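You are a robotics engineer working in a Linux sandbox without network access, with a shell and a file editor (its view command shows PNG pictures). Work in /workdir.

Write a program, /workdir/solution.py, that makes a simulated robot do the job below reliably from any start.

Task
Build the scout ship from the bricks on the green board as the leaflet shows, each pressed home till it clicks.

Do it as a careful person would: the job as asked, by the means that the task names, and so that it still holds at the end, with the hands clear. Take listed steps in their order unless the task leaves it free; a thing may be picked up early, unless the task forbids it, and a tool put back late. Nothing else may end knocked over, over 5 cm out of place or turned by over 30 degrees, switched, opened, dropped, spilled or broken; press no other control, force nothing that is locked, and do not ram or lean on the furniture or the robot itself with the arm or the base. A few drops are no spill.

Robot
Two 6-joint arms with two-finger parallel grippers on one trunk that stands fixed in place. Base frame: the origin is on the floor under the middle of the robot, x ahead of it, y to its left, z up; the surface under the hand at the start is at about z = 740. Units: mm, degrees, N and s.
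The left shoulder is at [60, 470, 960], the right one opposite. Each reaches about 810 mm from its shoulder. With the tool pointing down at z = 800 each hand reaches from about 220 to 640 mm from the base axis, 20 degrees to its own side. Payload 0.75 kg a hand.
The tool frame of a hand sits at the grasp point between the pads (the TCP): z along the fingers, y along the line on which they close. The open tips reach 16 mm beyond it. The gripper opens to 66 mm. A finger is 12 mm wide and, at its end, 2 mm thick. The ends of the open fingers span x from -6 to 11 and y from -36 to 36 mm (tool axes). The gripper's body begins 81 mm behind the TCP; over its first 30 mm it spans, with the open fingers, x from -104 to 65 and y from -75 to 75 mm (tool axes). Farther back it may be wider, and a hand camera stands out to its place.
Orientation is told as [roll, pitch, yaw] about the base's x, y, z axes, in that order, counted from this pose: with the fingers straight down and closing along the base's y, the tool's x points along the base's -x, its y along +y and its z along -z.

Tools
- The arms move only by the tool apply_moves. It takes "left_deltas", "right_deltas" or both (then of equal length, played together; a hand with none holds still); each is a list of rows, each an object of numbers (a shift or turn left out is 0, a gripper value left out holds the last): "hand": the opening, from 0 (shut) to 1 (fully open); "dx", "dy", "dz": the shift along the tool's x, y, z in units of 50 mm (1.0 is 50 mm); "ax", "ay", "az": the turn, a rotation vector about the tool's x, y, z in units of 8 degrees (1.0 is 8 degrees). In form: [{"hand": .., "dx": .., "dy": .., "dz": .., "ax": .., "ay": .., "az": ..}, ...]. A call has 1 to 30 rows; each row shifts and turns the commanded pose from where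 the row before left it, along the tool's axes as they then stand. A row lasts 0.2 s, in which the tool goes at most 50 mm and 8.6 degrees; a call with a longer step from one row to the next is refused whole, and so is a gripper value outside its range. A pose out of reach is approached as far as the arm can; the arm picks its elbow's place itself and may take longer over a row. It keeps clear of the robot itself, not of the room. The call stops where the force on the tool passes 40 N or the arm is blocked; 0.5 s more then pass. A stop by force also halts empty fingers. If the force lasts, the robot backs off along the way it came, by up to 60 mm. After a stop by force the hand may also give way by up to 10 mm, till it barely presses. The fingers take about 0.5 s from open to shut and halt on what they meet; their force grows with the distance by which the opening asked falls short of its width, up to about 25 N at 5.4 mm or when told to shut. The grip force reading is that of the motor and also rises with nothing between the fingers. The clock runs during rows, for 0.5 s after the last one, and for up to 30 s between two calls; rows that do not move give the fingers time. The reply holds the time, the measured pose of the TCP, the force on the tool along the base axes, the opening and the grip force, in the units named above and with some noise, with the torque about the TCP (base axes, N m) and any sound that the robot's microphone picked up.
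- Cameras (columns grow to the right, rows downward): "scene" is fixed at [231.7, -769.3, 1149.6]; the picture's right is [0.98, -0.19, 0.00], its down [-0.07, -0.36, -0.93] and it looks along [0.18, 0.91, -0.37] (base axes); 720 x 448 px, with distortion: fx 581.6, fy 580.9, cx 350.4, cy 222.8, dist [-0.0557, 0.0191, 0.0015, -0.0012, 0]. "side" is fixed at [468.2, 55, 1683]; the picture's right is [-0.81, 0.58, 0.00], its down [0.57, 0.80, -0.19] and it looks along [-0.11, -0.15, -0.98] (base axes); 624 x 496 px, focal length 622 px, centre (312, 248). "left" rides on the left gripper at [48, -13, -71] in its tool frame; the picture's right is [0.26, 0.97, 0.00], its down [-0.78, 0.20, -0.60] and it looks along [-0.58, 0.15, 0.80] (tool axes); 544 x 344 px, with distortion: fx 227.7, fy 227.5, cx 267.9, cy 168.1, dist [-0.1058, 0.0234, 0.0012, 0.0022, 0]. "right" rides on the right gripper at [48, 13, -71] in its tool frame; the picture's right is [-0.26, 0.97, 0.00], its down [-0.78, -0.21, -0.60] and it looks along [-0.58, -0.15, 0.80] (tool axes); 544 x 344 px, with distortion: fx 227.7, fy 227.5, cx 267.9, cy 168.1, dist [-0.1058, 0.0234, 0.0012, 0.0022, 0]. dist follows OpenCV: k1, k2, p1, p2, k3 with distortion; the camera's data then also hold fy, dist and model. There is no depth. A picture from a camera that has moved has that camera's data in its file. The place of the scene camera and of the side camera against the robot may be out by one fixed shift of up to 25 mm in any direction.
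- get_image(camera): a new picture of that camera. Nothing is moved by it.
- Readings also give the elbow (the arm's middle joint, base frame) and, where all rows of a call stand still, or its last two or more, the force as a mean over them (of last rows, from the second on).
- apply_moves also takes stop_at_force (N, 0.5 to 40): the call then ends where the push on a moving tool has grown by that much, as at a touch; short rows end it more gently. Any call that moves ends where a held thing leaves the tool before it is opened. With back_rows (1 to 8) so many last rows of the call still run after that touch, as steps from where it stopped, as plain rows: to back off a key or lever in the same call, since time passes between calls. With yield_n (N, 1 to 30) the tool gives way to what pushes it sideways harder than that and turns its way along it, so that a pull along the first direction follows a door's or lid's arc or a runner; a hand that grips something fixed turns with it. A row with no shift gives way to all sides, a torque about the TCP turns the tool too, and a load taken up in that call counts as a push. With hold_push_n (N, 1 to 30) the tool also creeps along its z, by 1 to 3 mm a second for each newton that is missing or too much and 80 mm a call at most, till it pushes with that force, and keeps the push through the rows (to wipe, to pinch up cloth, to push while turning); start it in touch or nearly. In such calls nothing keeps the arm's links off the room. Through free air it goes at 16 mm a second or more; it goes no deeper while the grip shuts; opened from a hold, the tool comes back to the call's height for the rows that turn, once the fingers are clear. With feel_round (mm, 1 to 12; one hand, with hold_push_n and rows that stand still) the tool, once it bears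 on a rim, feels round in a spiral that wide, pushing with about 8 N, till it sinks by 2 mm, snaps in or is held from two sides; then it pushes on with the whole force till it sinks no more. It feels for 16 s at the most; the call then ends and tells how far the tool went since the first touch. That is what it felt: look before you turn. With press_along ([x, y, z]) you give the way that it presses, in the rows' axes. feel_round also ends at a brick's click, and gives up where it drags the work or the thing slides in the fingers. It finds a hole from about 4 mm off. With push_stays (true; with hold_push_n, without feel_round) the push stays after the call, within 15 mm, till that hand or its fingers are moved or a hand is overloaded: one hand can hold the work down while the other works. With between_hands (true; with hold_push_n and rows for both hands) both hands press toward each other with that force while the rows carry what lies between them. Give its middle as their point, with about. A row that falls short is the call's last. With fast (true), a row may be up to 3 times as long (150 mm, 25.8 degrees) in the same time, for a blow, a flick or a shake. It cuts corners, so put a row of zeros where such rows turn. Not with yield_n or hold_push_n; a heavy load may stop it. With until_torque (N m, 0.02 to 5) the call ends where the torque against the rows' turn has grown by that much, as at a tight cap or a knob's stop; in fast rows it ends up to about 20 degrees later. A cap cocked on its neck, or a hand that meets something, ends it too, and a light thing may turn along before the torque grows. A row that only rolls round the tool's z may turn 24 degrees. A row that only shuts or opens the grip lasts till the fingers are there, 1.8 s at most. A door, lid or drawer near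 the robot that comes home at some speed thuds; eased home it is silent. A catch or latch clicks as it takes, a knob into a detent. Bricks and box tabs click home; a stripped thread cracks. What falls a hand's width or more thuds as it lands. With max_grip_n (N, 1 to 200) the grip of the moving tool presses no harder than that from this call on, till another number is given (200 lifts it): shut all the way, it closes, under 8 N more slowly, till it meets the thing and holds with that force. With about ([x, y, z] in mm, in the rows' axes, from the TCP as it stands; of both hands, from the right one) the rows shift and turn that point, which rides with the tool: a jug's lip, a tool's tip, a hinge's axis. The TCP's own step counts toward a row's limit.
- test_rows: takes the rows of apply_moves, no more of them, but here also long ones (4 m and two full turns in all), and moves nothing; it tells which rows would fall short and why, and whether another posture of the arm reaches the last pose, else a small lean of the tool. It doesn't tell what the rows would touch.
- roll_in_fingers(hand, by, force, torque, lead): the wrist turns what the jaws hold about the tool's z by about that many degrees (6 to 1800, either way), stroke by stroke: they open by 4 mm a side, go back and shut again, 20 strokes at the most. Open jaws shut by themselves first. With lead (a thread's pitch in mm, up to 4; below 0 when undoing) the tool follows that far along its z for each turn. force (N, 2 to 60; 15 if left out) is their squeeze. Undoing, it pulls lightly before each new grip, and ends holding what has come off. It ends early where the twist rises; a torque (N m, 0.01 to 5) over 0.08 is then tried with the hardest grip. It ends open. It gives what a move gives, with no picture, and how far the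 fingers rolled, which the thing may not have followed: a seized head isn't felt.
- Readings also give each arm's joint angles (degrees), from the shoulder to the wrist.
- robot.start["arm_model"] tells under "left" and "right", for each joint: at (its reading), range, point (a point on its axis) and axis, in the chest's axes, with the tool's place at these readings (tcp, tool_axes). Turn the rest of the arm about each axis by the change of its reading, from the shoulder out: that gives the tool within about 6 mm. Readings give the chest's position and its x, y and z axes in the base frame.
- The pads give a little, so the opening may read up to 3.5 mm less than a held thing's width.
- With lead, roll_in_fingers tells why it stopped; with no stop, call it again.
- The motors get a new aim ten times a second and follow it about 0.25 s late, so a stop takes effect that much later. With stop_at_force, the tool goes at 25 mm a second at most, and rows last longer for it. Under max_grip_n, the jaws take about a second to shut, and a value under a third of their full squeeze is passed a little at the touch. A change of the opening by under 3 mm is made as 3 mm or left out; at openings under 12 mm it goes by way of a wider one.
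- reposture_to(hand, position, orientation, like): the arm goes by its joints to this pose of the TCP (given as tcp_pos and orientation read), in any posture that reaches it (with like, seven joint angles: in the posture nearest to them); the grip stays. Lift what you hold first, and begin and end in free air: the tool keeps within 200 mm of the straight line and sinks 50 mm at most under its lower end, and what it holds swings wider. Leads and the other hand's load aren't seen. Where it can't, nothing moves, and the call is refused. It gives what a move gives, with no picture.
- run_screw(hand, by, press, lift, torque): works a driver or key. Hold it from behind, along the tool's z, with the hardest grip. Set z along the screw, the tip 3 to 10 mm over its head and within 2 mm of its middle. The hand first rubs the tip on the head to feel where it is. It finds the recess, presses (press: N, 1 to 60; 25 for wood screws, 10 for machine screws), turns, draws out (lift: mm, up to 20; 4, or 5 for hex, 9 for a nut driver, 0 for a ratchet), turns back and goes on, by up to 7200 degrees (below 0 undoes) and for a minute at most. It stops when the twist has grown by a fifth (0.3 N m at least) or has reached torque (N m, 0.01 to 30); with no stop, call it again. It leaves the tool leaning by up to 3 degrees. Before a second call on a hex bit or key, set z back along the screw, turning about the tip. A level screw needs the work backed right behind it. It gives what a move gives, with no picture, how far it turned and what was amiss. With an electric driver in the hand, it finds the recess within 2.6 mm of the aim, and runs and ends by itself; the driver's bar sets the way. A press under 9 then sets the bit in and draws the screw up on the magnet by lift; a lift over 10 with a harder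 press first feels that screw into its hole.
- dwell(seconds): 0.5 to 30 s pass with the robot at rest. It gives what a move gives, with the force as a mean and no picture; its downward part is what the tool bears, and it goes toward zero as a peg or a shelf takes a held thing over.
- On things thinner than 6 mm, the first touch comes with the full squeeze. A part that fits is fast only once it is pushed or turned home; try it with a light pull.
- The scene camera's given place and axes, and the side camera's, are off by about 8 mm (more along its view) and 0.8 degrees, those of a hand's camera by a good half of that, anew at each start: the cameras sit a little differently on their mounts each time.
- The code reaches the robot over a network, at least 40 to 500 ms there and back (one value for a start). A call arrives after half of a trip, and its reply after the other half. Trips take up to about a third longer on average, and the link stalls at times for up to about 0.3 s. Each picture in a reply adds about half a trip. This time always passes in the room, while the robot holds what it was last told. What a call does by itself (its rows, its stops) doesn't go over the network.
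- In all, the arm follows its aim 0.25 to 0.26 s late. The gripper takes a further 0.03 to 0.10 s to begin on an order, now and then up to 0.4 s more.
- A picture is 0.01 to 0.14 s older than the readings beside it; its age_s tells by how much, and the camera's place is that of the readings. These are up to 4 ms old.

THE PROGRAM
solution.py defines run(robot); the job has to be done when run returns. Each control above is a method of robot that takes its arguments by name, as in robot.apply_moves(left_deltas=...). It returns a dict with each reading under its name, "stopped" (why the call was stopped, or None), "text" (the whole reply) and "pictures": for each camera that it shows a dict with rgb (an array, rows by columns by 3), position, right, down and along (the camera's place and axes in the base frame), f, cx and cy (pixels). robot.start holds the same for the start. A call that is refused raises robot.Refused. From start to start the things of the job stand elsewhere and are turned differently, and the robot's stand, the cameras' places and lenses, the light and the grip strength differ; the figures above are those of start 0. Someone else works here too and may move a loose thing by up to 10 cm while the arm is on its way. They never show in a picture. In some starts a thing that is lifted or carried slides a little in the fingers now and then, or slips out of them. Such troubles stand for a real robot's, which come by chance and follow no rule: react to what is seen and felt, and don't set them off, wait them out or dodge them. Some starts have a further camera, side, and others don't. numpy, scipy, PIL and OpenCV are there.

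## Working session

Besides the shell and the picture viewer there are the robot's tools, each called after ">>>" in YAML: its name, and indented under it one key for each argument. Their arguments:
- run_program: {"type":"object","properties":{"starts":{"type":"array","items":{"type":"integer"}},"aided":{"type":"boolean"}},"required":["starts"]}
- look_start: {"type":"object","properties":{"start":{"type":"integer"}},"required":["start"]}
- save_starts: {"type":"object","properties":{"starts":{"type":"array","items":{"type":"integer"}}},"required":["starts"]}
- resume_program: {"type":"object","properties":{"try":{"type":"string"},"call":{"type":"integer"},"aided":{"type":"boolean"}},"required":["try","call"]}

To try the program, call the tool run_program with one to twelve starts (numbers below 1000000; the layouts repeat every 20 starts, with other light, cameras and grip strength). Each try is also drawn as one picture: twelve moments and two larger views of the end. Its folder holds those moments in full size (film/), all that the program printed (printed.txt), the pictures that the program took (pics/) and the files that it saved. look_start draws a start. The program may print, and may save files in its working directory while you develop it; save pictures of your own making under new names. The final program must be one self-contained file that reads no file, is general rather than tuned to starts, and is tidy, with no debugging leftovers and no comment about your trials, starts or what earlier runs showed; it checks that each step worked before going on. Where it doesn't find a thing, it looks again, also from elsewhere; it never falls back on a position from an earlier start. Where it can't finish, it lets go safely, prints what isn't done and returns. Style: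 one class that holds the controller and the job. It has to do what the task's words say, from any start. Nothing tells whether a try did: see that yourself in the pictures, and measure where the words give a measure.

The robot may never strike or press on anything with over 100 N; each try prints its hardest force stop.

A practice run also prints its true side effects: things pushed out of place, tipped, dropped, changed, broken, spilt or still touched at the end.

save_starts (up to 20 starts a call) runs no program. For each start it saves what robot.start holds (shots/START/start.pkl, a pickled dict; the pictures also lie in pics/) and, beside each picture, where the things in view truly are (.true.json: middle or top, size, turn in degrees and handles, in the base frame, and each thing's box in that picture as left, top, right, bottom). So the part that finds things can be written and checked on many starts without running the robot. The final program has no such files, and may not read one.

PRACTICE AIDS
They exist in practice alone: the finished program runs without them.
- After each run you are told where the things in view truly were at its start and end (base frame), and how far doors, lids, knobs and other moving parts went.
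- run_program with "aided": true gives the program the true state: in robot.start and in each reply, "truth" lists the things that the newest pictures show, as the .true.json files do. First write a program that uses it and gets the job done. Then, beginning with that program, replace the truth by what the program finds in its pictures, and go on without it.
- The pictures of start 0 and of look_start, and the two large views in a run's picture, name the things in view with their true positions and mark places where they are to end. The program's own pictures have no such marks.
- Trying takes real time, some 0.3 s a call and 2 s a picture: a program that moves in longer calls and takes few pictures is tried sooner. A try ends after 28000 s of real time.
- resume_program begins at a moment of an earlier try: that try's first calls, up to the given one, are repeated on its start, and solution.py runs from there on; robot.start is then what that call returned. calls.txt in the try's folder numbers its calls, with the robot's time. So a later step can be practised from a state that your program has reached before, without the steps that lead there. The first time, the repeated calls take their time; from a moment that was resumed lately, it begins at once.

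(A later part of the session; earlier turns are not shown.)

```bash
cd /workdir && cat src/f_job.py | sed -n 1,560p
```

```text
# ---------------------------------------------------------------- the job

# The leaflet's steps: colour, kind, place on the plate, layer and the way the brick faces.
STEPS = [("white", "2x4", -16, 0, 0, 0), ("yellow", "2x2", 8, 0, 0, 0), ("orange", "slope", 24, 0, 0, 0),
         ("blue", "slope", -16, 16, 0, 90), ("blue", "slope", -16, -16, 0, -90), ("white", "2x3", -20, 0, 1, 0),
         ("black", "slope", 0, 0, 1, 0), ("red", "slope", -24, 0, 2, 0)]
PARKED = {"left": frame(DOWN, (300, 400, 1000)), "right": frame(DOWN, (300, -400, 1000))}
# For each joint: how far it trails its aim by friction and by weight (degrees), and its stiffness (N m a radian).
FRICTION = np.array([.15, .9, .25, .15, .25, .15])
SAG = np.array([0, 1.25, .3, 0, .05, 0])
STIFFNESS = np.array([50., 300, 250, 115, 115, 60])
# Places round a seat at which to feel for the studs, and the push for a brick that covers so many studs.
SEEKING = ((0, 0), (.7, .6), (-.7, -.6), (0, 0), (-.8, .7), (.8, -.7), (0, 0), (1.4, 0), (-1.4, 0))
SEEKING_BACKED = ((-.6, 0), (-.8, .7), (-.8, -.7), (-.6, 0), (-1.6, 0), (.5, 0), (-.3, 0), (-.8, -1.3), (-.8, 1.3))
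PRESSING = {4: 30, 6: 35, 8: 39}
# How far off to look for an edge (pixels), in each round of fitting a picture.
COARSE, FINE = (25, 16, 10, 6, 4, 3, 2, 2), (9, 6, 4, 3, 2, 2)
# The odds, in square mm of outline, from which the pictures leave no doubt about a brick's kind.
SURE = 80


def make_part(number):
    """A step of the leaflet; its brick is backed if it lies against an earlier one of its layer."""
    colour, kind, x, y, layer, heading = STEPS[number]
    shape, backed = SHAPES[kind], any(earlier[4] == layer for earlier in STEPS[:number])
    return Record(colour=colour, shape=shape, seat=frame(about_z(heading), (x, y, layer * HEIGHT)), backed=backed,
                  studs=2 * round(shape.half[0] / 4), places=cycle(SEEKING_BACKED if backed else SEEKING),
                  attempts=0, misses=0)


class ShipBuilder:
    """Moves the arms, keeps track of what lies where, and builds. A step that goes amiss raises RuntimeError."""

    def __init__(self, robot):
        self.robot, self.now = robot, robot.start
        self.troubles = (RuntimeError, ValueError, robot.Refused)
        self.belief = new_belief()
        self.aim = {hand: self.joints(hand) for hand in HANDS}
        self.sag = {hand: SAG.copy() for hand in HANDS}
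        self.mat, self.views_taken = {}, dict.fromkeys(HANDS, 0)
        self.loose, self.built, self.held = [], [], None
        self.active, self.last_seen, self.missing = HANDS[0], None, None
        self.clicks, self.adrift, self.plate_lost = 0, False, False

    # ------------------------------------------------------------ readings

    def hear(self, reply):
        self.now = {**self.now, **reply}
        self.clicks += any(line.startswith("heard") and "click" in line for line in reply["text"].splitlines())

    def joints(self, hand):
        roll, pitch, yaw = self.now[hand + "_orientation"]
        return backward(hand, frame(about_z(yaw) @ about_y(pitch) @ about_x(roll) @ DOWN, self.now[hand + "_tcp_pos"]))

    def tool(self, hand):
        return tool_pose(self.belief.mean, hand, self.joints(hand))

    def opening(self, hand):
        return self.now[hand + "_grip_width"]

    def reach(self, hand, pose):
        return joints_for(self.belief.mean, hand, pose)

    def slab(self, name):
        return slab_pose(self.belief.mean, name)

    def on_plate(self, point):
        return box_distance(carry(inverse(self.slab("plate")), point), PLATE_HALF) < 3

    def on_table(self, point):
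        """Whether a point is on the part of the table that lies between the robot's stand and the leaflet."""
        place = carry(inverse(self.slab("board")), point)
        return point[0] > STAND_FRONT and abs(place[0]) < 380 and place[1] < BOARD_HALF[1] + 15

    def room(self, but=None):
        """What the hands have to keep clear of: the board, and boxes round the plate and all bricks but one."""
        boxes = [brick_box(part.shape, self.slab("plate") @ part.seat) for part in self.built]
        if "plate" in self.belief.known:
            boxes.append(Record(pose=self.slab("plate"), half=np.r_[PLATE_HALF, STUD_HEIGHT], rounding=0.))
        for brick in self.loose:
            if brick is not but and brick.pose is not None:
                boxes.append(brick_box(brick.shape, brick.pose))
            elif brick is not but:
                boxes.append(Record(pose=shifted(*brick.centre), half=np.array([1., 1., 0.]) * (
                    9 if brick.colour == "white" else 3), rounding=10.))
        return Record(board=self.slab("board") if "board" in self.belief.known else None, boxes=boxes)

    # ------------------------------------------------------------ motion

    def send(self, hand, aims, grip=None, **options):
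        """Plays these motor aims, one a row."""
        first_aim = [self.aim[hand]]
        poses = [forward(hand, joints) for joints in first_aim + in_steps(hand, first_aim + aims, 49, 8.5)]
        rows = [dict(zip(("dx", "dy", "dz", "ax", "ay", "az"), (step_between(a, b) / np.repeat([50, 8], 3)).tolist()))
                for a, b in zip(poses, poses[1:])]
        if grip is not None:
            rows[0]["hand"] = min(grip / FULL_OPENING, 1.)
        for first in range(0, len(rows), 30):
            self.hear(self.robot.apply_moves(**{hand + "_deltas": rows[first:first + 30]}, **options))
            if self.now["stopped"]:
                self.aim[hand], self.adrift = self.joints(hand), True
                return False
        self.aim[hand] = aims[-1]
        return True

    def drive(self, hand, goals, pace=40., grip=None, free=True):
        """Takes the joints through these angles, with each motor's aim leading by its sag and friction."""
        here, aims = self.joints(hand), []
        lag = here - self.aim[hand]
        for joints in in_steps(hand, [here] + goals, pace):
            moving = np.abs(joints - here) > .03
            lag = np.where(moving, self.sag[hand] - FRICTION * np.sign(joints - here), lag)
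            aims.append(joints - lag)
            here = joints
        if not self.send(hand, aims, grip):
            raise RuntimeError(f"the {hand} hand was stopped on its way")
        if free:
            self.sag[hand] += (.4 if pace > 10 else .2) * moving * np.clip(self.joints(hand) - goals[-1], -1, 1)

    def rest(self, hand):
        """Takes the lead off the motors, so that the arm creeps no farther."""
        self.send(hand, [self.joints(hand) - self.sag[hand]])

    def anchor(self, hand):
        """Gives the arm, in free air, an absolute aim that keeps it where it is."""
        aim = self.joints(hand) - self.sag[hand]
        pose = forward(hand, aim)
        yaw, pitch, roll = Rotation.from_matrix(pose[:3, :3] @ DOWN).as_euler("ZYX", degrees=True).tolist()
        self.hear(self.robot.reposture_to(hand=hand, position=pose[:3, 3].tolist(), orientation=[roll, pitch, yaw],
                                          like=self.now[hand + "_joint angles"]))
        self.aim[hand], self.adrift = aim, False

    def raised(self, hand, joints, height):
        """A posture with the tool at least this high, drawn toward the shoulder if need be."""
        pose = forward(hand, joints)
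        rise = max(height - pose[2, 3], 0)
        inward = unit((SHOULDER[hand] - pose[:3, 3]) * [1, 1, 0])
        options = [backward(hand, shifted(*rise * (UP + share * inward)) @ pose) for share in (0, .3, .6, 1)]
        return next((option for option in options if strain(option) < np.inf), joints)

    def travel(self, hand, goal, grip=None):
        """Takes the hand from one free posture to another, as high as it needs to clear everything."""
        if goal is None:
            raise RuntimeError(f"the {hand} hand can't reach")
        room, here = self.room(), self.joints(hand)
        opening = max(self.opening(hand), grip or 0)

        def leeway(path):
            poses = [tool_pose(self.belief.mean, hand, joints) for joints in path]
            gap = hand_clearance(room, poses, opening)
            if self.held is None or self.held.hand != hand:
                return gap
            load = carry(self.held.pose, self.held.shape.points[::2])
            return min(gap, clearance(room, np.array([carry(pose, load) for pose in poses])).min())

        needed = min(20, leeway([here]) - 1, leeway([goal]) - 1)
        for height in (0, 798, 812, 835, 870, 920, 980):
            stops = [self.raised(hand, here, height), self.raised(hand, goal, height), goal]
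            stops = [b for a, b in zip([here] + stops, stops) if np.abs(b - a).max() > .01] or [goal]
            if leeway(in_steps(hand, [here] + stops, 12)) >= needed:
                return self.drive(hand, stops, grip=grip)
        raise RuntimeError(f"the {hand} hand has no free way")

    def park(self, hand):
        if np.linalg.norm(self.tool(hand)[:3, 3] - PARKED[hand][:3, 3]) > 40:
            self.travel(hand, backward(hand, PARKED[hand]))

    def use(self, hand):
        self.park(HANDS[hand == "left"])
        self.active = hand

    def go(self, hand, pose, pace=15., free=True):
        """A short straight move of the tool."""
        goal = self.reach(hand, pose)
        if goal is None:
            raise RuntimeError(f"the {hand} hand can't reach")
        self.drive(hand, [goal], pace, free=free)

    def back_off(self, hand):
        self.go(hand, self.tool(hand) @ shifted(z=-24), 8, not self.adrift)
        if self.adrift:
            self.anchor(hand)

    def settle(self, hand, pose, within, tries):
        """Moves the tool to a pose till it is there within so many mm sideways and a few in height."""
        for _ in range(tries):
            miss = carry(self.tool(hand), PAD) - carry(pose, PAD)
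            if np.hypot(*miss[:2]) < within and abs(miss[2]) < 2.5:
                return
            self.go(hand, pose, 5)

    def bend_for(self, hand, force):
        """How far the motors' aims have to lead for the fingertips to push with this force."""
        postures = self.joints(hand) + .01 * np.vstack([np.zeros(6), np.eye(6)])
        tips = np.array([carry(forward(hand, joints), PAD) for joints in postures])
        levers = (tips[1:] - tips[0]) / np.radians(.01) / 1000
        return np.degrees(levers @ force / STIFFNESS)

    def set_fingers(self, hand, width, **options):
        self.hear(self.robot.apply_moves(**{hand + "_deltas": [{"hand": min(width / FULL_OPENING, 1.)}]}, **options))

    # ------------------------------------------------------------ looking

    def picture(self, hand):
        self.hear(self.robot.get_image(camera=hand))
        return make_view(self.now["pictures"][hand], hand, self.joints(hand), self.opening(hand))

    def prepare(self, view):
        balance(view, self.mat[view.hand])
        view.hidden = view.fingers = finger_mask(view, self.belief.mount[view.hand])
        return view

    def mount(self, hand):
        return self.belief.mount[hand] @ moved(self.belief.mean[PART[hand]][9:15])

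    def look(self, hand, nudged=False):
        return self.digest(self.prepare(self.picture(hand)), nudged)

    def digest(self, view, nudged=False):
        """Corrects by a picture where the hand, the board, the loose bricks and the plate, maybe nudged, are."""
        belief, hand = self.belief, view.hand
        self.views_taken[hand] += 1
        age(belief, view)
        view.handful = view.fingers.copy()
        if self.held is not None and self.held.hand == hand:
            cover(view.handful, view, carry(inverse(self.mount(hand)) @ self.held.pose, self.held.shape.hull), 5)
        self.place_view(view)
        unmoved = belief.mean[PART["plate"]].copy()
        if nudged:
            belief.mean[PART["plate"]] += plate_shift(belief, view, self.built)
            belief.spread[PART["plate"], PART["plate"]] += np.eye(3)
            self.place_view(view)
        names = [name for name in ("board", "plate") if name in belief.known]
        while names:
            before = belief.mean, belief.spread
            view.fits = absorb(belief, view, names, COARSE if self.views_taken[hand] < 5 else FINE, self.built)
            worst = min(names, key=lambda name: (view.fits[name].hits + 4) / (view.fits[name].free + 4))
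            if view.fits[worst].hits + 4 > .45 * view.fits[worst].free:
                break
            belief.mean, belief.spread = before
            self.plate_lost |= worst == "plate" and view.fits[worst].free > 60
            names.remove(worst)
        view.fitting = [name for name in names if view.fits[name].hits > max(30, .6 * view.fits[name].free)]
        if nudged and "plate" not in view.fitting:
            belief.mean[PART["plate"]] = unmoved
        self.place_view(view)
        if "plate" in belief.known:
            map_ground(view, self.slab("board"), self.slab("plate"))
            self.note_bricks(view)
        return view

    def masked(self, view, parts):
        """Where the fingers, the held brick and these parts of the ship cover a picture."""
        mask = view.handful.copy()
        for part in parts:
            points = carry(inverse(view.pose) @ self.seat(part), part.shape.hull)
            if points[:, 2].min() > 20:
                cover(mask, view, points, 4)
        return mask

    def place_view(self, view):
        view.pose = camera_pose(self.belief, view)
        view.hidden = self.masked(view, self.built)

    def list_brick(self, colour, centre, distance, count, shape=None):
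        """Lists a loose brick that was seen from so far away, so many times."""
        self.loose.append(Record(colour=colour, centre=centre, distance=distance, count=count, shape=shape, pose=None,
                                 kinds=KINDS[colour] if shape is None else [shape.kind], odds=0, seen_by=set()))
        return self.loose[-1]

    def strike(self, brick):
        self.loose = [other for other in self.loose if other is not brick]

    def doubt_bricks(self):
        """Makes every loose brick due for a new inspection."""
        for brick in self.loose:
            brick.seen_by = set()

    def note_bricks(self, view):
        """Adds the bricks that a picture shows to the list, and strikes those that have gone."""
        shown = []
        for colour in KINDS:
            for centre in colour_blobs(view, colour):
                distance = np.linalg.norm(centre - view.pose[:3, 3])
                if distance > 400 or not self.on_table(centre):
                    continue
                if colour in COLOURLESS and colour != self.missing and self.on_plate(centre):
                    continue
                near = [brick for brick in self.loose if brick.colour == colour and not any(brick is b for b in shown)
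                        and np.linalg.norm((brick.centre - centre)[:2]) < 8 + max(distance, brick.distance) / 20]
                brick = min(near, key=lambda b: np.linalg.norm(b.centre - centre), default=None)
< truncated lines 292-300 >
...n_plain_view(view, brick.centre, max(.9 * brick.distance, 200)):
                return False
            return (any(b.colour == brick.colour and np.linalg.norm(b.centre - brick.centre) < 30 for b in shown)
                    or blob_pixel(make_sighting(view, brick.colour, brick.centre, 12)) is None)

        self.loose = [brick for brick in self.loose if not gone(brick)]

    def viewpoint(self, hand, target, height, unlike=(), ahead=(25, 0, 55, 90)):
        """A posture near the present one that shows a point from this height, from another side than these views."""
        room, here, options = self.room(), self.joints(hand), []
        outward = unit((target - SHOULDER[hand]) * [1, 1, 0])
        for heading, (rank, offset), lean in product(range(0, 360, 15), enumerate(ahead), (0, 15, 30)):
            axes = turn(lean * np.cross(outward, UP)) @ about_z(heading) @ DOWN
            pose = frame(axes, target - axes @ [-offset, 0, height])
            joints = self.reach(hand, pose)
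            cost = strain(joints)
            if cost < np.inf:
                eye = (pose @ MOUNT[hand])[:3, 3]
                apart = min((angle_between(eye - target, view.pose[:3, 3] - target) for view in unlike), default=90)
                cost += 10 * rank + lean + .08 * np.abs(joints - here).max() + 4 * max(42 - apart, 0)
                options.append((cost, joints, pose))
        for _, joints, pose in sorted(options, key=lambda option: option[0]):
            if hand_clearance(room, [pose], FULL_OPENING) > 12:
                return joints
        raise RuntimeError(f"the {hand} hand has no place to look from")

    def look_at(self, hand, target, height, unlike=(), nudged=False):
        self.use(hand)
        self.travel(hand, self.viewpoint(hand, target, height, unlike), None if self.held else FULL_OPENING)
        return self.look(hand, nudged)

    @staticmethod
    def nearer_hand(point):
        return HANDS[int(point[1] < 0)]

    def locate_board(self):
        """Finds the cameras' mounts and the board from high above, looking from elsewhere till all is found."""
        views = []
        for x, y in ((280, 130), (330, 260), (370, 40), (250, 20)):
            for hand, side in zip(HANDS, (1, -1)):
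                self.use(hand)
                self.travel(hand, backward(hand, frame(DOWN, (x, side * y, 1030))), FULL_OPENING)
                view = self.picture(hand)
                mat, share = mat_colour(view.rgb)
                balance(view, mat)
                mount = fit_mount(view) if share > .03 else None
                if mount is not None:
                    self.mat[hand], self.belief.mount[hand] = mat, mount
                    views.append(self.prepare(view))
            if len(self.mat) == len(HANDS):
                score, place = find_board(self.belief, views)
                set_slab(self.belief, "board", place, (15, 15, 4))
                if score > .65 and any(["board" in self.digest(view).fitting for view in views]):
                    return
        raise RuntimeError("the green board wasn't found")

    def locate_plate(self):
        """Finds the plate on the board, anew if it has been moved, and turned the way that its ship shows."""
        former = self.belief.mean[PART["plate"]][2]
        for x, y in ((0, -40), (-110, -20), (110, -20), (0, 30), (0, -110)):
            self.belief.known.discard("plate")
            target, views = carry(self.slab("board"), np.array([x, y, 0])), []
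            for _ in range(2):
                views.append(self.look_at(self.nearer_hand(target), target, 150, views))
            score, (x, y, heading) = find_plate(self.belief, views)
            if score < .35:
                continue
            for half_turns in np.round((former - heading) / 180) + np.arange(2 if self.built else 1):
                set_slab(self.belief, "plate", (x, y, heading + 180 * half_turns), (8, 8, 5))
                view = self.look_at(self.active, self.slab("plate")[:3, 3], 90, nudged=True)
                if "plate" in view.fitting and (not self.built or self.showing(view, self.built) > .5):
                    self.plate_lost = False
                    return
        raise RuntimeError("the plate wasn't found")

    def get_bearings(self):
        """Finds the board and the plate, and learns how the arms stray from their readings."""
        for hand in HANDS:
            self.anchor(hand)
        self.locate_board()
        self.locate_plate()
        self.last_seen = self.slab("plate")[:3, 3]
        for hand in (self.active, HANDS[self.active == "left"]):
            views = []
            for _ in range(3):
                views.append(self.look_at(hand, self.slab("plate")[:3, 3], 90, views))

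    def showing(self, view, parts):
        """The share of these parts' visible tops and slopes that has the right colour in a picture."""
        plate, shares = inverse(view.pose) @ self.slab("plate"), []
        for part in parts:
            points = carry(part.seat, part.shape.skin)
            pixels = project(view, carry(plate, points))[None]
            free = unblocked(points, inverse(plate)[:3, 3], self.built) & (sample(view.handful, pixels, 1)[0] < .1)
            shares += list(sample(evidence(view, part.colour, 0), pixels)[0][free] > 0)
        return np.mean(shares) if len(shares) > 5 else 0

    def survey(self, height=150):
        for x in (-220, 0, 200):
            target = carry(self.slab("board"), np.array([x, -50, 0]))
            target[0] = max(target[0], 280)
            self.look_at(self.nearer_hand(target), target, height)

    def top(self, part):
        return self.seat(part)[2, 3] + HEIGHT + STUD_HEIGHT

    def bears(self, part, point):
        """Whether a brick with its middle at this point may be lying on this part of the ship."""
        return point[2] > self.top(part) and box_distance(carry(inverse(self.seat(part)), point), part.shape.half) < 5

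    def sighting(self, view, colour, centre, radius):
        """A picture made ready for fitting a brick; of a ship that bears it, only what may mislead is masked."""
        if any(self.bears(part, centre) for part in self.built):
            misleading = [part for part in self.built if not self.bears(part, centre)
                          and (part.colour == colour or self.top(part) > centre[2])]
            view = Record(**{**vars(view), "hidden": self.masked(view, misleading)})
        return make_sighting(view, colour, centre, radius)

    def fit(self, brick, views):
        """Sets a loose brick's kind and pose from close pictures; returns by how much these beat the next best.

        The brick's odds tell by how much its kind beats any other that it might be.
        """
        used = [part.shape.kind for part in self.built if part.colour == brick.colour]
        shapes = [SHAPES[kind] for kind in [kind for kind in brick.kinds if kind not in used] or brick.kinds]
        radius = max(SHAPES[kind].radius for kind in KINDS[brick.colour])
        sightings = [self.sighting(view, brick.colour, brick.centre, radius + 8) for view in views]
        centre = crossing(sightings, brick.centre[2])
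        if centre is None or not self.on_table(centre):
            return None
        sightings = [self.sighting(view, brick.colour, centre, radius + 10) for view in views]
        sightings = [sighting for sighting in sightings if sighting.free.sum() > 500]
        rim = box_distance(carry(inverse(self.slab("board")), centre), BOARD_HALF)
        levels = [level for level, near in ((TABLE_TOP, rim > -2), (BOARD_TOP, rim < 6),
                                            (LEVEL["plate"] + STUD_HEIGHT, self.on_plate(centre))) if near]
        levels = list({self.top(part) for part in self.built if self.bears(part, centre)}) or levels
        may_lean = -8 < rim < radius + 4 or box_clearance(self.room(brick), centre) < radius + 4
        fits = [fit for shape in shapes for fit in fit_brick(shape, sightings, centre, levels, may_lean)]
        best = max(fits, key=lambda fit: fit.score)
        areas = colour_areas(best, sightings)
        if best.score < (90 if brick.colour == "white" else 37) or max(areas.values()) > 2.5 * areas[brick.colour]:
            return None
        brick.shape, brick.pose, brick.flat, brick.centre = best.shape, best.pose, best.flat, carry(best.pose, MIDDLE)
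        brick.odds = best.score - max((fit.score for fit in fits if fit.shape is not best.shape), default=-np.inf)
        brick.distance = 150
        return best.score - max((fit.score for fit in fits if fit.shape is not best.shape
                                 or turn_between(best.shape, best.pose, fit.pose) > 20), default=0)

    def inspect(self, brick, hand):
        """Looks at a brick from several sides till its pose is plain; False if no brick is there."""
        views = []
        while len(views) < 4:
            views.append(self.look_at(hand, brick.centre, 50, views))
            if not any(brick is other for other in self.loose):
                return False
            if len(views) > 1:
                lead = self.fit(brick, views)
                if lead is None or lead > 18:
                    break
        if lead is None:
            self.strike(brick)
            return False
        brick.seen_by.add(hand)
        self.loose = [other for other in self.loose
                      if other is brick or np.linalg.norm(other.centre - brick.centre) > 10]
        for other in self.loose:
            if other is not brick and other.pose is None and np.linalg.norm(other.centre - brick.centre) < 50:
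                self.fit(other, views)
        return True

    def search(self, colour):
        """Looks for a colour over the board and the table round it, from where a brick was last seen outward,
        and then on the ship. It pauses after each place, and goes over all three times, ever more closely."""
        board, around, self.missing = self.slab("board"), self.last_seen, colour
        targets = [carry(board, np.array([x, y, 0.])) for x in range(-260, 261, 130) for y in (-140, -45, 50)]
        targets = [np.maximum(target, [270, -np.inf, 0]) for target in [around] + targets]
        targets.sort(key=lambda target: np.linalg.norm(target - around))
        for height, count in ((110, 1), (110, 2), (80, 2)):
            for target in targets:
                views = []
                for _ in range(2 if target is targets[0] else count):
                    views.append(self.look_at(self.nearer_hand(target), target, height, views))
                yield target
            for part in reversed(self.built):
                yield self.list_brick(colour, carry(self.seat(part), MIDDLE + (HEIGHT + STUD_HEIGHT) * UP), 150, 1)
            self.tip_off(around)
            self.doubt_bricks()

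    def find(self, part):
        """A closely inspected loose brick for this part of the ship; in doubt about its kind, the likelier of two."""
        seat, search = self.seat(part)[:3, 3], self.search(part.colour)

        def odds(brick):
            return brick.odds if brick.shape is part.shape else -brick.odds

        for _ in range(80):
            bricks = [brick for brick in self.loose if brick.colour == part.colour]
            likely = [brick for brick in bricks if not brick.seen_by or odds(brick) > SURE]
            if likely:
                brick = min(likely, key=lambda b: np.linalg.norm(b.centre - seat) + 400 / b.count
                            + (0 if b.shape is part.shape else 300 if b.shape is None else 800))
                self.last_seen = brick.centre
                hand = min(HANDS, key=lambda h: max(np.linalg.norm((brick.centre - SHOULDER[h])[:2]) - 590, 0) * 10
                           + np.linalg.norm(seat - SHOULDER[h]))
                if (brick.seen_by or self.inspect(brick, hand)) and odds(brick) > SURE:
                    brick.kinds = [part.shape.kind]
                    return brick
            elif len(bricks) > 1 and max(map(odds, bricks)) > -SURE:
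                brick = max(bricks, key=odds)
                brick.kinds, brick.seen_by = [part.shape.kind], set()
            elif next(search, None) is None:
                break
        raise LookupError(f"no {part.colour} brick of the right kind was found")

    # ------------------------------------------------------------ planning

    def effort(self, hand, pose):
        """The strain of working at a pose and of coming to it from above and along the fingers."""
        return max(strain(self.reach(hand, p)) for p in (pose, shifted(z=30) @ pose, pose @ shifted(z=-30)))

    def picking(self, hand, room, pose, grip):
        """The cost of taking a brick that lies at this pose, and the opening to come in with."""
        cost = self.effort(hand, pose @ grip.pose)
        if cost == np.inf:
            return cost, None
        way = [pose @ grip.pose @ shifted(z=-back) for back in (0, 5, 11, 19, 30)]
        return min((cost + 14 - spare + crowding(hand_clearance(room, way, grip.width + spare)), grip.width + spare)
                   for spare in (14, 10, 6))

    def seat_grips(self, part, room):
        """The better grips, by either hand, for bringing a brick to its seat; the choice widens with each attempt."""
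        grips = []
        for hand, grip in product(HANDS, upright_grips(part.shape)):
            pose = self.seat(part) @ grip.pose
            cost = grip.cost + self.effort(hand, pose)
            if cost < np.inf:
                gap = min(hand_clearance(room, [pose], grip.width + spare) for spare in (2, 9))
                grips.append(Record(**{**vars(grip), "hand": hand, "cost": cost + crowding(gap + .5)}))
        limit = min((grip.cost for grip in grips), default=0) + 9.5 + 4 * max(part.attempts - 3, 0)
        return [grip for grip in grips if grip.cost < limit]

    def building_grip(self, shape, pose, grips, room, seen_by=HANDS):
        """The best of these grips for a brick that stands upright at this pose, or None."""
        best = None
        for grip, angle in product(sorted(grips, key=lambda grip: grip.cost), shape.alike):
            cost = grip.cost + 10 * (grip.hand not in seen_by)
            if best is None or cost < best.cost:
                turned = pose @ frame(about_z(angle))
                more, opening = self.picking(grip.hand, room, turned, grip)
                if cost + more < (np.inf if best is None else best.cost):
                    best = Record(**{**vars(grip), "cost": cost + more, "opening": opening, "brick_pose": turned})
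        return best

    def set_down_plan(self, hand, shape, in_hand, origin, grips, room):
        """Where and how to put a brick down so that it is nearer to being built in with these grips, or None."""
        spots, gaps = free_spots(room)

        def span(side):
            return np.linalg.norm((spots - SHOULDER[side])[:, :2], axis=1)

        builder = min(grips, key=lambda grip: grip.cost).hand if grips else hand
```

```bash
cd /workdir && cat src/f_job.py | sed -n 560,830p
```

```text
        builder = min(grips, key=lambda grip: grip.cost).hand if grips else hand
        costs = (.05 * np.linalg.norm(spots - origin, axis=1) + 1.5 * np.maximum(42 - gaps, 0)
                 + (20 if shape.kind in KINDS["white"] else 8) * (spots[:, 2] < BOARD_TOP)
                 + sum(.3 * np.maximum(np.abs(span(side) - 470) - 70, 0) for side in (hand, builder)))
        chosen = []
        for index in np.argsort(costs):
            if len(chosen) < 6 and all(np.linalg.norm(spots[index] - spots[other]) > 30 for other in chosen):
                chosen.append(index)
        options, roll = [], self.joints(hand)[5]
        for release, index, heading in product(releases(shape, in_hand)[:6], chosen, range(0, 360, 20)):
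            place = frame(about_z(heading), spots[index])
            joints = self.reach(hand, place @ release.tool)
            cost = release.cost + costs[index] + strain(joints)
            if cost < np.inf:
                askew = abs(place[:3, 0] @ unit((spots[index] - SHOULDER[hand]) * [1, 1, 0]))
                options.append(Record(tool=place @ release.tool, rest=place @ release.rest, upright=release.upright,
                                      cost=cost + .01 * abs(joints[5] - roll) + 30 * askew * (not release.upright)))
        best = None
        for option in sorted(options, key=lambda option: option.cost)[:120]:
            if best is not None and option.cost > best.cost - 5:
                break
            way = [option.tool @ shifted(z=-back) for back in (0, 10, 20, 30)]
            option.cost += self.effort(hand, option.tool) + crowding(hand_clearance(room, way, FULL_OPENING / 2) + 2)
            if option.upright and option.cost < np.inf:
                onward = self.building_grip(shape, option.rest, grips, room)
                option.cost += 100 if onward is None else .3 * onward.cost
            if option.cost < (np.inf if best is None else best.cost):
                best = option
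        return best

    def righting_grip(self, brick, grips, room, rolls):
        """The best grip for putting a brick down again, upright and in reach of these grips, or None."""
        options = []
        for grip in any_grips(brick.shape, brick.pose, rolls):
            in_hand, ways = squared(inverse(grip.pose), grip.closing), None
            for hand in HANDS:
                cost, opening = self.picking(hand, room, brick.pose, grip)
                if cost < np.inf and (ways := ways or releases(brick.shape, in_hand)):
                    cost += grip.cost + 10 * (hand not in brick.seen_by)
                    options.append((cost + ways[0].cost, in_hand, Record(
                        **{**vars(grip), "cost": cost}, hand=hand, opening=opening, brick_pose=brick.pose)))
        best = None
        for least, in_hand, grip in sorted(options, key=lambda option: option[0])[:8]:
            if best is None or least < best.cost - 30:
                plan = self.set_down_plan(grip.hand, brick.shape, in_hand, brick.centre, grips, room)
                grip.cost += np.inf if plan is None else plan.cost
                if grip.cost < (np.inf if best is None else best.cost):
                    best = grip
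        return best

    # ------------------------------------------------------------ handling a brick

    def take(self, brick, grip):
        """Grips a brick and lifts it; returns False if it sticks to the plate."""
        hand, pose = grip.hand, grip.brick_pose
        self.use(hand)
        self.travel(hand, self.reach(hand, pose @ grip.pose @ shifted(z=-30)), grip.opening)
        self.go(hand, pose @ grip.pose @ shifted(z=-17), 7)
        sighting = self.sighting(self.look(hand), brick.colour, brick.centre, brick.shape.radius + 10)
        prior = (resting(brick.shape, pose, carry(pose, brick.shape.hull)[:, 2].min()) if brick.flat
                 else (pose, np.diag(np.repeat([1., 1.], 3) ** -2.)))
        pose = refine(brick.shape, [sighting], pose, prior)
        brick.seen_by = set()
        if likeness(brick.shape, sighting, inverse(sighting.camera) @ pose) < -40:
            brick.pose = None
            raise RuntimeError(f"the {brick.colour} brick isn't where it was")
        self.close_on(brick, pose, grip)
        return self.lift()

    def close_on(self, brick, pose, grip):
        """Shuts the fingers on a brick that lies at this pose, once they are at the right depth."""
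        hand, goal, short = grip.hand, pose @ grip.pose, 1.3
        self.settle(hand, goal @ shifted(z=-12), 1.2, 3)
        for retries in range(4, -1, -1):
            self.go(hand, goal @ shifted(z=-short - 3.5), 4)
            self.go(hand, goal @ shifted(z=-short), 3)
            for gripping in (False, True):
                if gripping:
                    self.rest(hand)
                    self.set_fingers(hand, 0, max_grip_n=4)
                miss = carry(inverse(goal) @ self.tool(hand), PAD) - PAD
                amiss = retries and not (-1.8 < miss[2] < 1.2 and np.hypot(*miss[:2]) < 2.5 + gripping)
                if amiss:
                    break
            if not amiss:
                break
            if gripping:
                self.set_fingers(hand, grip.opening)
            short += .6 * np.clip(miss[2], -2.5, 2.5)
        in_hand = inverse(self.tool(hand)) @ pose
        self.set_fingers(hand, 0, max_grip_n=200)
        if abs(self.opening(hand) + .8 - grip.width) > 1.3:
            self.set_fingers(hand, grip.opening)
            raise RuntimeError(f"the fingers didn't close squarely on the {brick.colour} brick")
        self.strike(brick)
        self.held = Record(hand=hand, colour=brick.colour, shape=brick.shape, width=grip.width,
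                           pose=squared(in_hand, grip.closing))
        self.held.expected = self.held.pose

    def lift(self):
        """Lifts the gripped brick; if the plate comes along, it lowers both again and returns False."""
        hand = self.held.hand
        start = self.tool(hand)
        self.go(hand, shifted(z=30) @ start, 10)
        view = self.look(hand)
        self.check_grip(view)
        if "plate" in view.fitting or not self.on_plate(carry(start @ self.held.pose, MIDDLE)):
            return True
        self.loose = [brick for brick in self.loose if brick.count > 1]
        for height, pace in ((10, 6), (3, 3), (0, 2)):
            self.go(hand, shifted(z=height) @ start, pace, False)
        return False

    def check_grip(self, view):
        """Measures how the brick sits between the fingers."""
        held = self.held
        if self.opening(held.hand) < held.width - 4:
            raise RuntimeError(f"the {held.colour} brick slipped out of the fingers")
        held.pose, held.score = fit_held(held.shape, view, self.mount(held.hand), held.expected)

    def let_go(self):
        """Opens the fingers, rocks them free if studs block them, and draws back; returns the loose brick."""
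        held, hand = self.held, self.held.hand
        pose = self.tool(hand) @ held.pose
        self.held, self.last_seen = None, carry(pose, MIDDLE)
        brick = self.list_brick(held.colour, self.last_seen, 150, 5, held.shape)
        self.set_fingers(hand, held.width + 9)
        pads = self.tool(hand) @ shifted(*PAD)
        for rock in (7, -7) * 5:
            if self.opening(hand) < held.width + 3:
                self.go(hand, shifted(z=5) @ pads @ frame(about_y(rock)) @ shifted(*-PAD), 3, False)
        self.back_off(hand)
        return brick

    def set_down(self, part):
        """Puts the held brick on a free spot, as upright as it can."""
        held, hand = self.held, self.held.hand
        for _ in range(3):
            room, origin = self.room(), self.tool(hand)[:3, 3]
            plan = self.set_down_plan(hand, held.shape, held.pose, origin, self.seat_grips(part, room), room)
            if plan is None:
                raise RuntimeError(f"there is no place to put the {held.colour} brick")
            before = held.pose
            self.travel(hand, self.reach(hand, shifted(z=30) @ plan.tool))
            self.check_grip(self.look(hand))
            still_free = box_clearance(self.room(), carry(plan.rest, MIDDLE)) > 20
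            if still_free and turn_between(held.shape, before, held.pose) < 8:
                break
        foot = [carry(plan.tool @ pose, held.shape.hull)[:, 2].min() for pose in (before, held.pose)]
        for height, pace in ((12, 8), (4, 4), (0, 3)):
            self.go(hand, shifted(z=height + max(foot[0] - foot[1], 0)) @ plan.tool, pace, height > 0)
        self.let_go()

    # ------------------------------------------------------------ building

    def seat(self, part):
        return self.slab("plate") @ part.seat

    def look_at_ship(self, hand):
        view = self.look(hand, True)
        if "plate" not in view.fitting:
            self.plate_lost = True
            raise RuntimeError("the plate isn't where it was")
        return view

    def over_seat(self, part, x, y, z):
        """The tool's pose that holds the brick so far from its seat."""
        return self.seat(part) @ shifted(x, y, z) @ inverse(self.held.pose)

    def off_seat(self, part):
        return (inverse(self.seat(part)) @ self.tool(self.held.hand) @ self.held.pose)[:3, 3]

    def tips_over_studs(self, part, tool):
        """How far the fingertips of a tool at this pose are above the studs round a seat."""
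        return carry(inverse(self.seat(part)) @ tool, finger_points(0, 1, (0,)))[:, 2].min() - STUD_HEIGHT

    def hover(self, part):
        """Brings the held brick over its seat, a little short of the neighbour behind it."""
        hand, aside = self.held.hand, 2.5 * part.backed
        for height in (30, 14):
            goal = self.over_seat(part, aside, 0, height)
            home = self.over_seat(part, 0, 0, 0)
            if (self.effort(hand, home) == np.inf or hand_clearance(self.room(), [home], self.held.width + 2) < -1.5
                    or self.tips_over_studs(part, home) < .8):
                raise RuntimeError(f"the {part.colour} brick can't be built in as it sits in the fingers")
            if height == 30:
                self.travel(hand, self.reach(hand, goal))
            else:
                self.go(hand, goal, 6)
            self.check_grip(self.look_at_ship(hand))
        self.settle(hand, self.over_seat(part, aside, 0, 6), 1.5, 3)
        if self.off_seat(part)[2] > 9.5:
            raise RuntimeError(f"something is in the {part.colour} brick's way")

    def land(self, part):
        """Lowers the held brick onto the studs, and learns from the touch how deep it sits in the fingers."""
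        held, hand = self.held, self.held.hand
        for depth in (.7, 2.7, 4.7):
            self.go(hand, self.over_seat(part, 1.5 * part.backed, 0, -depth), 2, False)
            if self.off_seat(part)[2] > 1.5 - depth and self.now[hand + "_contact_force"][2] > 3:
                break
        sight = unit(carry(held.pose, MIDDLE) - self.mount(hand)[:3, 3])
        slip = np.clip((STUD_HEIGHT - self.off_seat(part)[2]) / (self.tool(hand)[2, :3] @ sight), -4, 4)
        held.pose = shifted(*slip * sight * [1, 0, 1]) @ held.pose

    def slide(self, part, place, lead):
        """Slides the held brick over the studs to a place near its seat, by a push that grows till it moves."""
        hand = self.held.hand
        outward = unit((self.tool(hand)[:3, 3] - SHOULDER[hand]) * [1, 1, 0])
        axes, force = np.array([outward, np.cross(UP, outward)]), np.zeros(2)
        aim = self.reach(hand, self.over_seat(part, *place, STUD_HEIGHT)) + lead
        for _ in range(15):
            miss = axes @ self.seat(part)[:3, :2] @ (place - self.off_seat(part)[:2])
            if not .45 < np.linalg.norm(miss) < 6 or self.off_seat(part)[2] < .9:
                break
            force = np.where(force * miss < 0, .3 * force, force) + [.9, .4] * miss / max(np.linalg.norm(miss), .6)
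            if np.abs(force / [9, 3.2]).max() > 1 or not self.send(hand, [aim + self.bend_for(hand, force @ axes)]):
                break
        return aim

    def bear(self, hand, aim, forces):
        """Bears straight down from this aim with these forces in turn; False if the arm gave up under the load."""
        loaded = self.now[hand + "_contact_force"][2] > 30
        if not self.send(hand, [aim + self.bend_for(hand, -force * UP) for force in forces]):
            return False
        if loaded and self.now[hand + "_contact_force"][2] < 15:
            self.aim[hand], self.adrift = self.joints(hand), True
            return False
        return True

    def push(self, hand, aim, most, room):
        """Bears down harder and harder, and eases off.

        It ends at a click, at so many N, or when the fingertips have used up their room; returns how far they sank.
        """
        clicks, level, force = self.clicks, carry(self.tool(hand), PAD)[2], 10
        for _ in range(11):
            if not self.bear(hand, aim, (.9 * force, force, force)):
                return np.inf
            sunk, load = level - carry(self.tool(hand), PAD)[2], self.now[hand + "_contact_force"][2]
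            if self.clicks > clicks or load > most - 1.5 or sunk > room:
                break
            force += min(most - load, 7 if load < 17 else 4 if load < 35 else 20)
        if load > 33 and not self.bear(hand, aim, (force - 6,)):
            return np.inf
        self.send(hand, [aim + self.bend_for(hand, -.4 * force * UP), aim])
        return sunk

    def seek(self, part):
        """Feels for the studs with the held brick, pressing at a few places, till it clicks or sinks."""
        hand, clicks = self.held.hand, self.clicks
        self.land(part)
        lead = (self.aim[hand] - self.reach(hand, self.over_seat(part, *self.off_seat(part)[:2], STUD_HEIGHT))
                + self.bend_for(hand, max(self.now[hand + "_contact_force"][2] - 6, 0) * UP))
        for place in islice(part.places, 3):
            for _ in range(3):
                aim = self.slide(part, np.array(place), lead)
                if np.linalg.norm(self.off_seat(part)[:2]) < 2.5:
                    break
                self.look_at_ship(hand)
            if np.linalg.norm(self.off_seat(part)[:2]) > 3:
                raise RuntimeError(f"the {part.colour} brick doesn't get over its seat")
            room = min(self.tips_over_studs(part, self.tool(hand)) - 1, 3.2)
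            if self.push(hand, aim, PRESSING[part.studs], room) > min(room, 2) or self.clicks > clicks:
                return
            self.look_at_ship(hand)

    def spot(self, part, grip):
        """Looks between the opened fingers at a brick that was let go on its seat; returns how far off it lies."""
        if self.opening(grip.hand) < grip.width + 6:
            self.set_fingers(grip.hand, grip.width + 9)
```

```bash
cd /workdir && cat src/f_job.py | sed -n 830,1070p
```

```text
            self.set_fingers(grip.hand, grip.width + 9)
        view = self.look_at_ship(grip.hand)
        offset = seat_offset(view, self.slab("plate"), part, self.built)
        if self.showing(view, [Record(**{**vars(part), "seat": part.seat @ shifted(*offset)})]) < .2:
            raise RuntimeError("it has come off its seat")
        return offset

    def press(self, part, grip, firmly):
        """Presses on the studs of a brick that was let go on its seat, here and there, till it clicks.

        One that lies aside or stands high isn't in line with the studs below, and is spared unless pressed firmly.
        """
        hand, clicks = grip.hand, self.clicks
        for opening, pose in pressings(part.shape, grip.pose[:3, :3]):
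            if np.linalg.norm(self.spot(part, grip)) > (3.5 if firmly else 1.8):
                return
            self.set_fingers(hand, opening)
            self.go(hand, self.seat(part) @ shifted(z=7) @ pose, 5)
            self.settle(hand, self.seat(part) @ shifted(z=5) @ pose, 1., 3)
            self.go(hand, self.seat(part) @ pose, 2, False)
            self.push(hand, self.aim[hand], PRESSING[part.studs] + (14 if firmly else 6), 3.5)
            height = (carry(self.tool(hand), PAD) - carry(self.seat(part) @ pose, PAD))[2]
            self.back_off(hand)
            if self.clicks > clicks or (height > 2.2 and not firmly):
                return
            if height < -4:
                raise RuntimeError("it has come off its seat")

    def fasten(self, part, grip, clicks, firmly):
        """Lets go of the brick on its seat and presses it till there is a click more than so many.

        If it stays loose, it is taken up again instead, and False is returned.
        """
        for again in range(4):
            brick = self.let_go()
            if self.clicks == clicks:
                self.press(part, grip, firmly or again > 0)
            if self.clicks > clicks:
                self.strike(brick)
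                self.built.append(part)
                return True
            offset = self.spot(part, grip)
            self.close_on(brick, self.seat(part) @ shifted(*offset + STUD_HEIGHT * UP), grip)
            if self.lift():
                return False
        self.let_go()
        raise RuntimeError("it sticks to the plate but doesn't click")

    def build_in(self, part, grip):
        """Clicks the held brick home on its seat and lets go; returns False if it has taken it up again instead."""
        self.hover(part)
        clicks = self.clicks
        try:
            self.seek(part)
        except RuntimeError as trouble:
            print(f"{part.colour} brick: {trouble}")
        return self.fasten(part, grip, clicks, False)

    def check_seated(self, part):
        """Makes sure by a picture that the brick that has clicked sits on its seat."""
        views = [self.look_at_ship(self.active)]
        while self.showing(views[-1], [part]) < .5:
            if len(views) > 3:
                self.built.pop()
                raise RuntimeError("it isn't on its seat")
            views.append(self.look_at(self.active, self.seat(part)[:3, 3], 60, views, True))

    def draw_in(self, part):
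        """Drags the plate in from the board's rim if it might tip under a push on this part's seat."""
        board, plate, room = self.slab("board"), self.slab("plate"), self.room()
        place = carry(inverse(board), self.seat(part)[:3, 3])[:2]
        way = board[:3, :2] @ (np.clip(place, 30 - BOARD_HALF, BOARD_HALF - 30) - place)
        if np.linalg.norm(way) < 16:
            return
        options = []
        for hand, x, y, heading in product(HANDS, range(-32, 33, 8), (-24, 24), range(0, 360, 30)):
            point, axes = carry(plate, np.array([x, y, STUD_HEIGHT])), about_z(heading) @ DOWN
            pose = frame(axes, point - axes @ PAD)
            cost = self.effort(hand, pose) - (point - plate[:3, 3]) @ unit(way)
            if cost < np.inf and hand_clearance(room, [shifted(z=4) @ pose], 0) > 3:
                options.append((cost, hand, pose))
        _, hand, pose = min(options, key=lambda option: option[0])
        self.use(hand)
        self.travel(hand, self.reach(hand, shifted(z=25) @ pose), 0)
        self.go(hand, shifted(z=6) @ pose, 5)
        for pull in range(0, 61, 4):
            self.go(hand, shifted(*pull * unit(way) - 7 * UP) @ pose, 3, False)
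            gone = (self.tool(hand) - pose)[:3, 3] * [1, 1, 0]
            if gone @ unit(way) > np.linalg.norm(way):
                break
        self.go(hand, shifted(*gone - 4 * UP) @ pose, 5, False)
        self.back_off(hand)
        self.plate_lost = True
        self.locate_plate()

    def tipping_plan(self, point):
        """How to take the ship by one of its bricks and tip the plate toward this point on it, or None."""
        plate, room, options = self.slab("plate"), self.room(), []
        outward = unit((point - self.seat(self.built[0])[:3, 3]) * [1, 1, 0])
        for part, hand in product(self.built, HANDS):
            for grip in upright_grips(part.shape):
                pose = self.seat(part) @ grip.pose
                gap = hand_clearance(room, [pose, pose @ shifted(z=-10)], grip.width + 8)
                cost = grip.cost + crowding(gap + .5) + self.effort(hand, pose)
                for tilt, swing in product((60, 48, 36), (0, 25, -25, 50, -50)) if cost < np.inf else ():
                    way = about_z(swing) @ outward
                    tipped = (frame(turn(tilt * np.cross(UP, way)), plate[:3, 3] + (tilt - 10) * way + 58 * UP)
                              @ shifted(*-plate[:3, 3]) @ pose)
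                    more = .4 * abs(swing) - tilt + strain(self.reach(hand, tipped))
                    if more < np.inf and hand_clearance(room, [tipped], grip.width) > 8:
                        options.append(Record(**{**vars(grip), "cost": cost + more}, hand=hand, part=part,
                                              tipped=tipped, opening=grip.width + 8))
        return min(options, key=lambda option: option.cost, default=None)

    def tip_off(self, point):
        """Lifts the plate by its ship, tips it so that a loose brick at this point slides off, and puts it back."""
        plan = self.tipping_plan(point) if self.built and self.on_plate(point) else None
        if plan is None:
            return
        hand, part = plan.hand, plan.part
        self.use(hand)
        self.travel(hand, self.reach(hand, self.seat(part) @ plan.pose @ shifted(z=-26)), plan.opening)
        self.look_at_ship(hand)
        self.loose = [brick for brick in self.loose if not self.on_plate(brick.centre)]
        self.close_on(Record(colour=part.colour, shape=part.shape), self.seat(part), plan)
        start = self.tool(hand)
        try:
            for pose in (shifted(z=58) @ start, plan.tipped, plan.tipped):
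                self.go(hand, pose, 4)
        finally:
            for height, pace in ((58, 5), (12, 6), (4, 3), (0, 2)):
                self.go(hand, shifted(z=height) @ start, pace, height > 4)
            self.strike(self.let_go())
            self.plate_lost = True
        self.locate_plate()

    def fetch(self, part):
        """Takes up a brick for this part; returns the grip if the brick can be built in with it, else None.

        A brick that already sticks to its seat is pressed home instead.
        """
        for _ in range(5):
            brick = self.find(part)
            if self.plate_lost:
                self.locate_plate()
                continue
            room = self.room(brick)
            grips = self.seat_grips(part, room)
            if not grips:
                for other in self.loose:
                    if other is not brick and self.on_plate(other.centre):
                        self.inspect(other, self.nearer_hand(other.centre))
                raise RuntimeError(f"no hand reaches the {part.colour} brick's seat")
            grip = None
            if brick.flat and tilt_of(brick.pose) < 10:
                grip = self.building_grip(part.shape, brick.pose, grips, room, brick.seen_by)
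            direct = grip is not None
            for rolls in ((0,), (8, -8, 16, -16)):
                grip = grip or self.righting_grip(brick, grips, room, rolls)
            if grip is None or part.misses > 1:
                part.misses = 0
                self.tip_off(brick.centre)
                self.strike(brick)
                raise RuntimeError("it can't be gripped where it lies")
            if grip.hand in brick.seen_by:
                part.misses += 1
                if not self.take(brick, grip):
                    if not direct or np.linalg.norm(self.off_seat(part)[:2]) > 4:
                        self.let_go()
                        raise RuntimeError("it sticks to the plate")
                    direct = not self.fasten(part, grip, self.clicks, True)
                part.misses = 0
                return grip if direct else None
            if not self.inspect(brick, grip.hand):
                raise RuntimeError("it isn't where it was")

    def add(self, part):
        """Builds one brick in, starting over wherever something goes amiss."""
        self.missing = None
        self.doubt_bricks()
        while part.attempts < 14:
            part.attempts += 1
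            try:
                if self.plate_lost:
                    self.locate_plate()
                if self.held is not None:
                    self.set_down(part)
                if not any(part is other for other in self.built):
                    self.draw_in(part)
                    grip = self.fetch(part)
                    if grip is None or not any(self.build_in(part, grip) for _ in range(3)):
                        continue
                return self.check_seated(part)
            except self.troubles as trouble:
                print(f"{part.colour} brick: {trouble}")
                self.recover()
        raise RuntimeError(f"the {part.colour} brick could not be built in")

    def recover(self):
        """Gets the working hand clear after a step that went amiss."""
        hand = self.active
        tips = carry(self.tool(hand), PAD)
        self.plate_lost |= self.on_plate(tips) and tips[2] < LEVEL["plate"] + 3 * HEIGHT
        if self.held is not None and self.opening(hand) < self.held.width - 4:
            self.held, self.last_seen = None, tips * [1, 1, 0] + BOARD_TOP * UP
        joints = self.joints(hand)
        self.send(hand, [joints - self.sag[hand], self.raised(hand, joints, 815) - self.sag[hand]])
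        self.anchor(hand)

    def finish(self, part):
        """Puts down what is still held and takes the hands clear."""
        for _ in range(4):
            try:
                if self.held is not None:
                    self.set_down(part)
                for hand in HANDS:
                    self.park(hand)
                return
            except self.troubles as trouble:
                print(trouble)
                self.recover()

    def build(self):
        """Does the job, or as much of it as can be done, and tells how far it got."""
        parts = [make_part(number) for number in range(len(STEPS))]
        try:
            self.get_bearings()
            self.survey()
            for part in parts:
                self.add(part)
        except Exception as trouble:
            print(trouble)
        self.finish(parts[min(len(self.built), len(parts) - 1)])
        left_out = ", ".join(part.colour for part in parts[len(self.built):])
        print(f"Not done: these bricks are not built in: {left_out}." if left_out else "The scout ship is built.")


def run(robot):
    ShipBuilder(robot).build()
```

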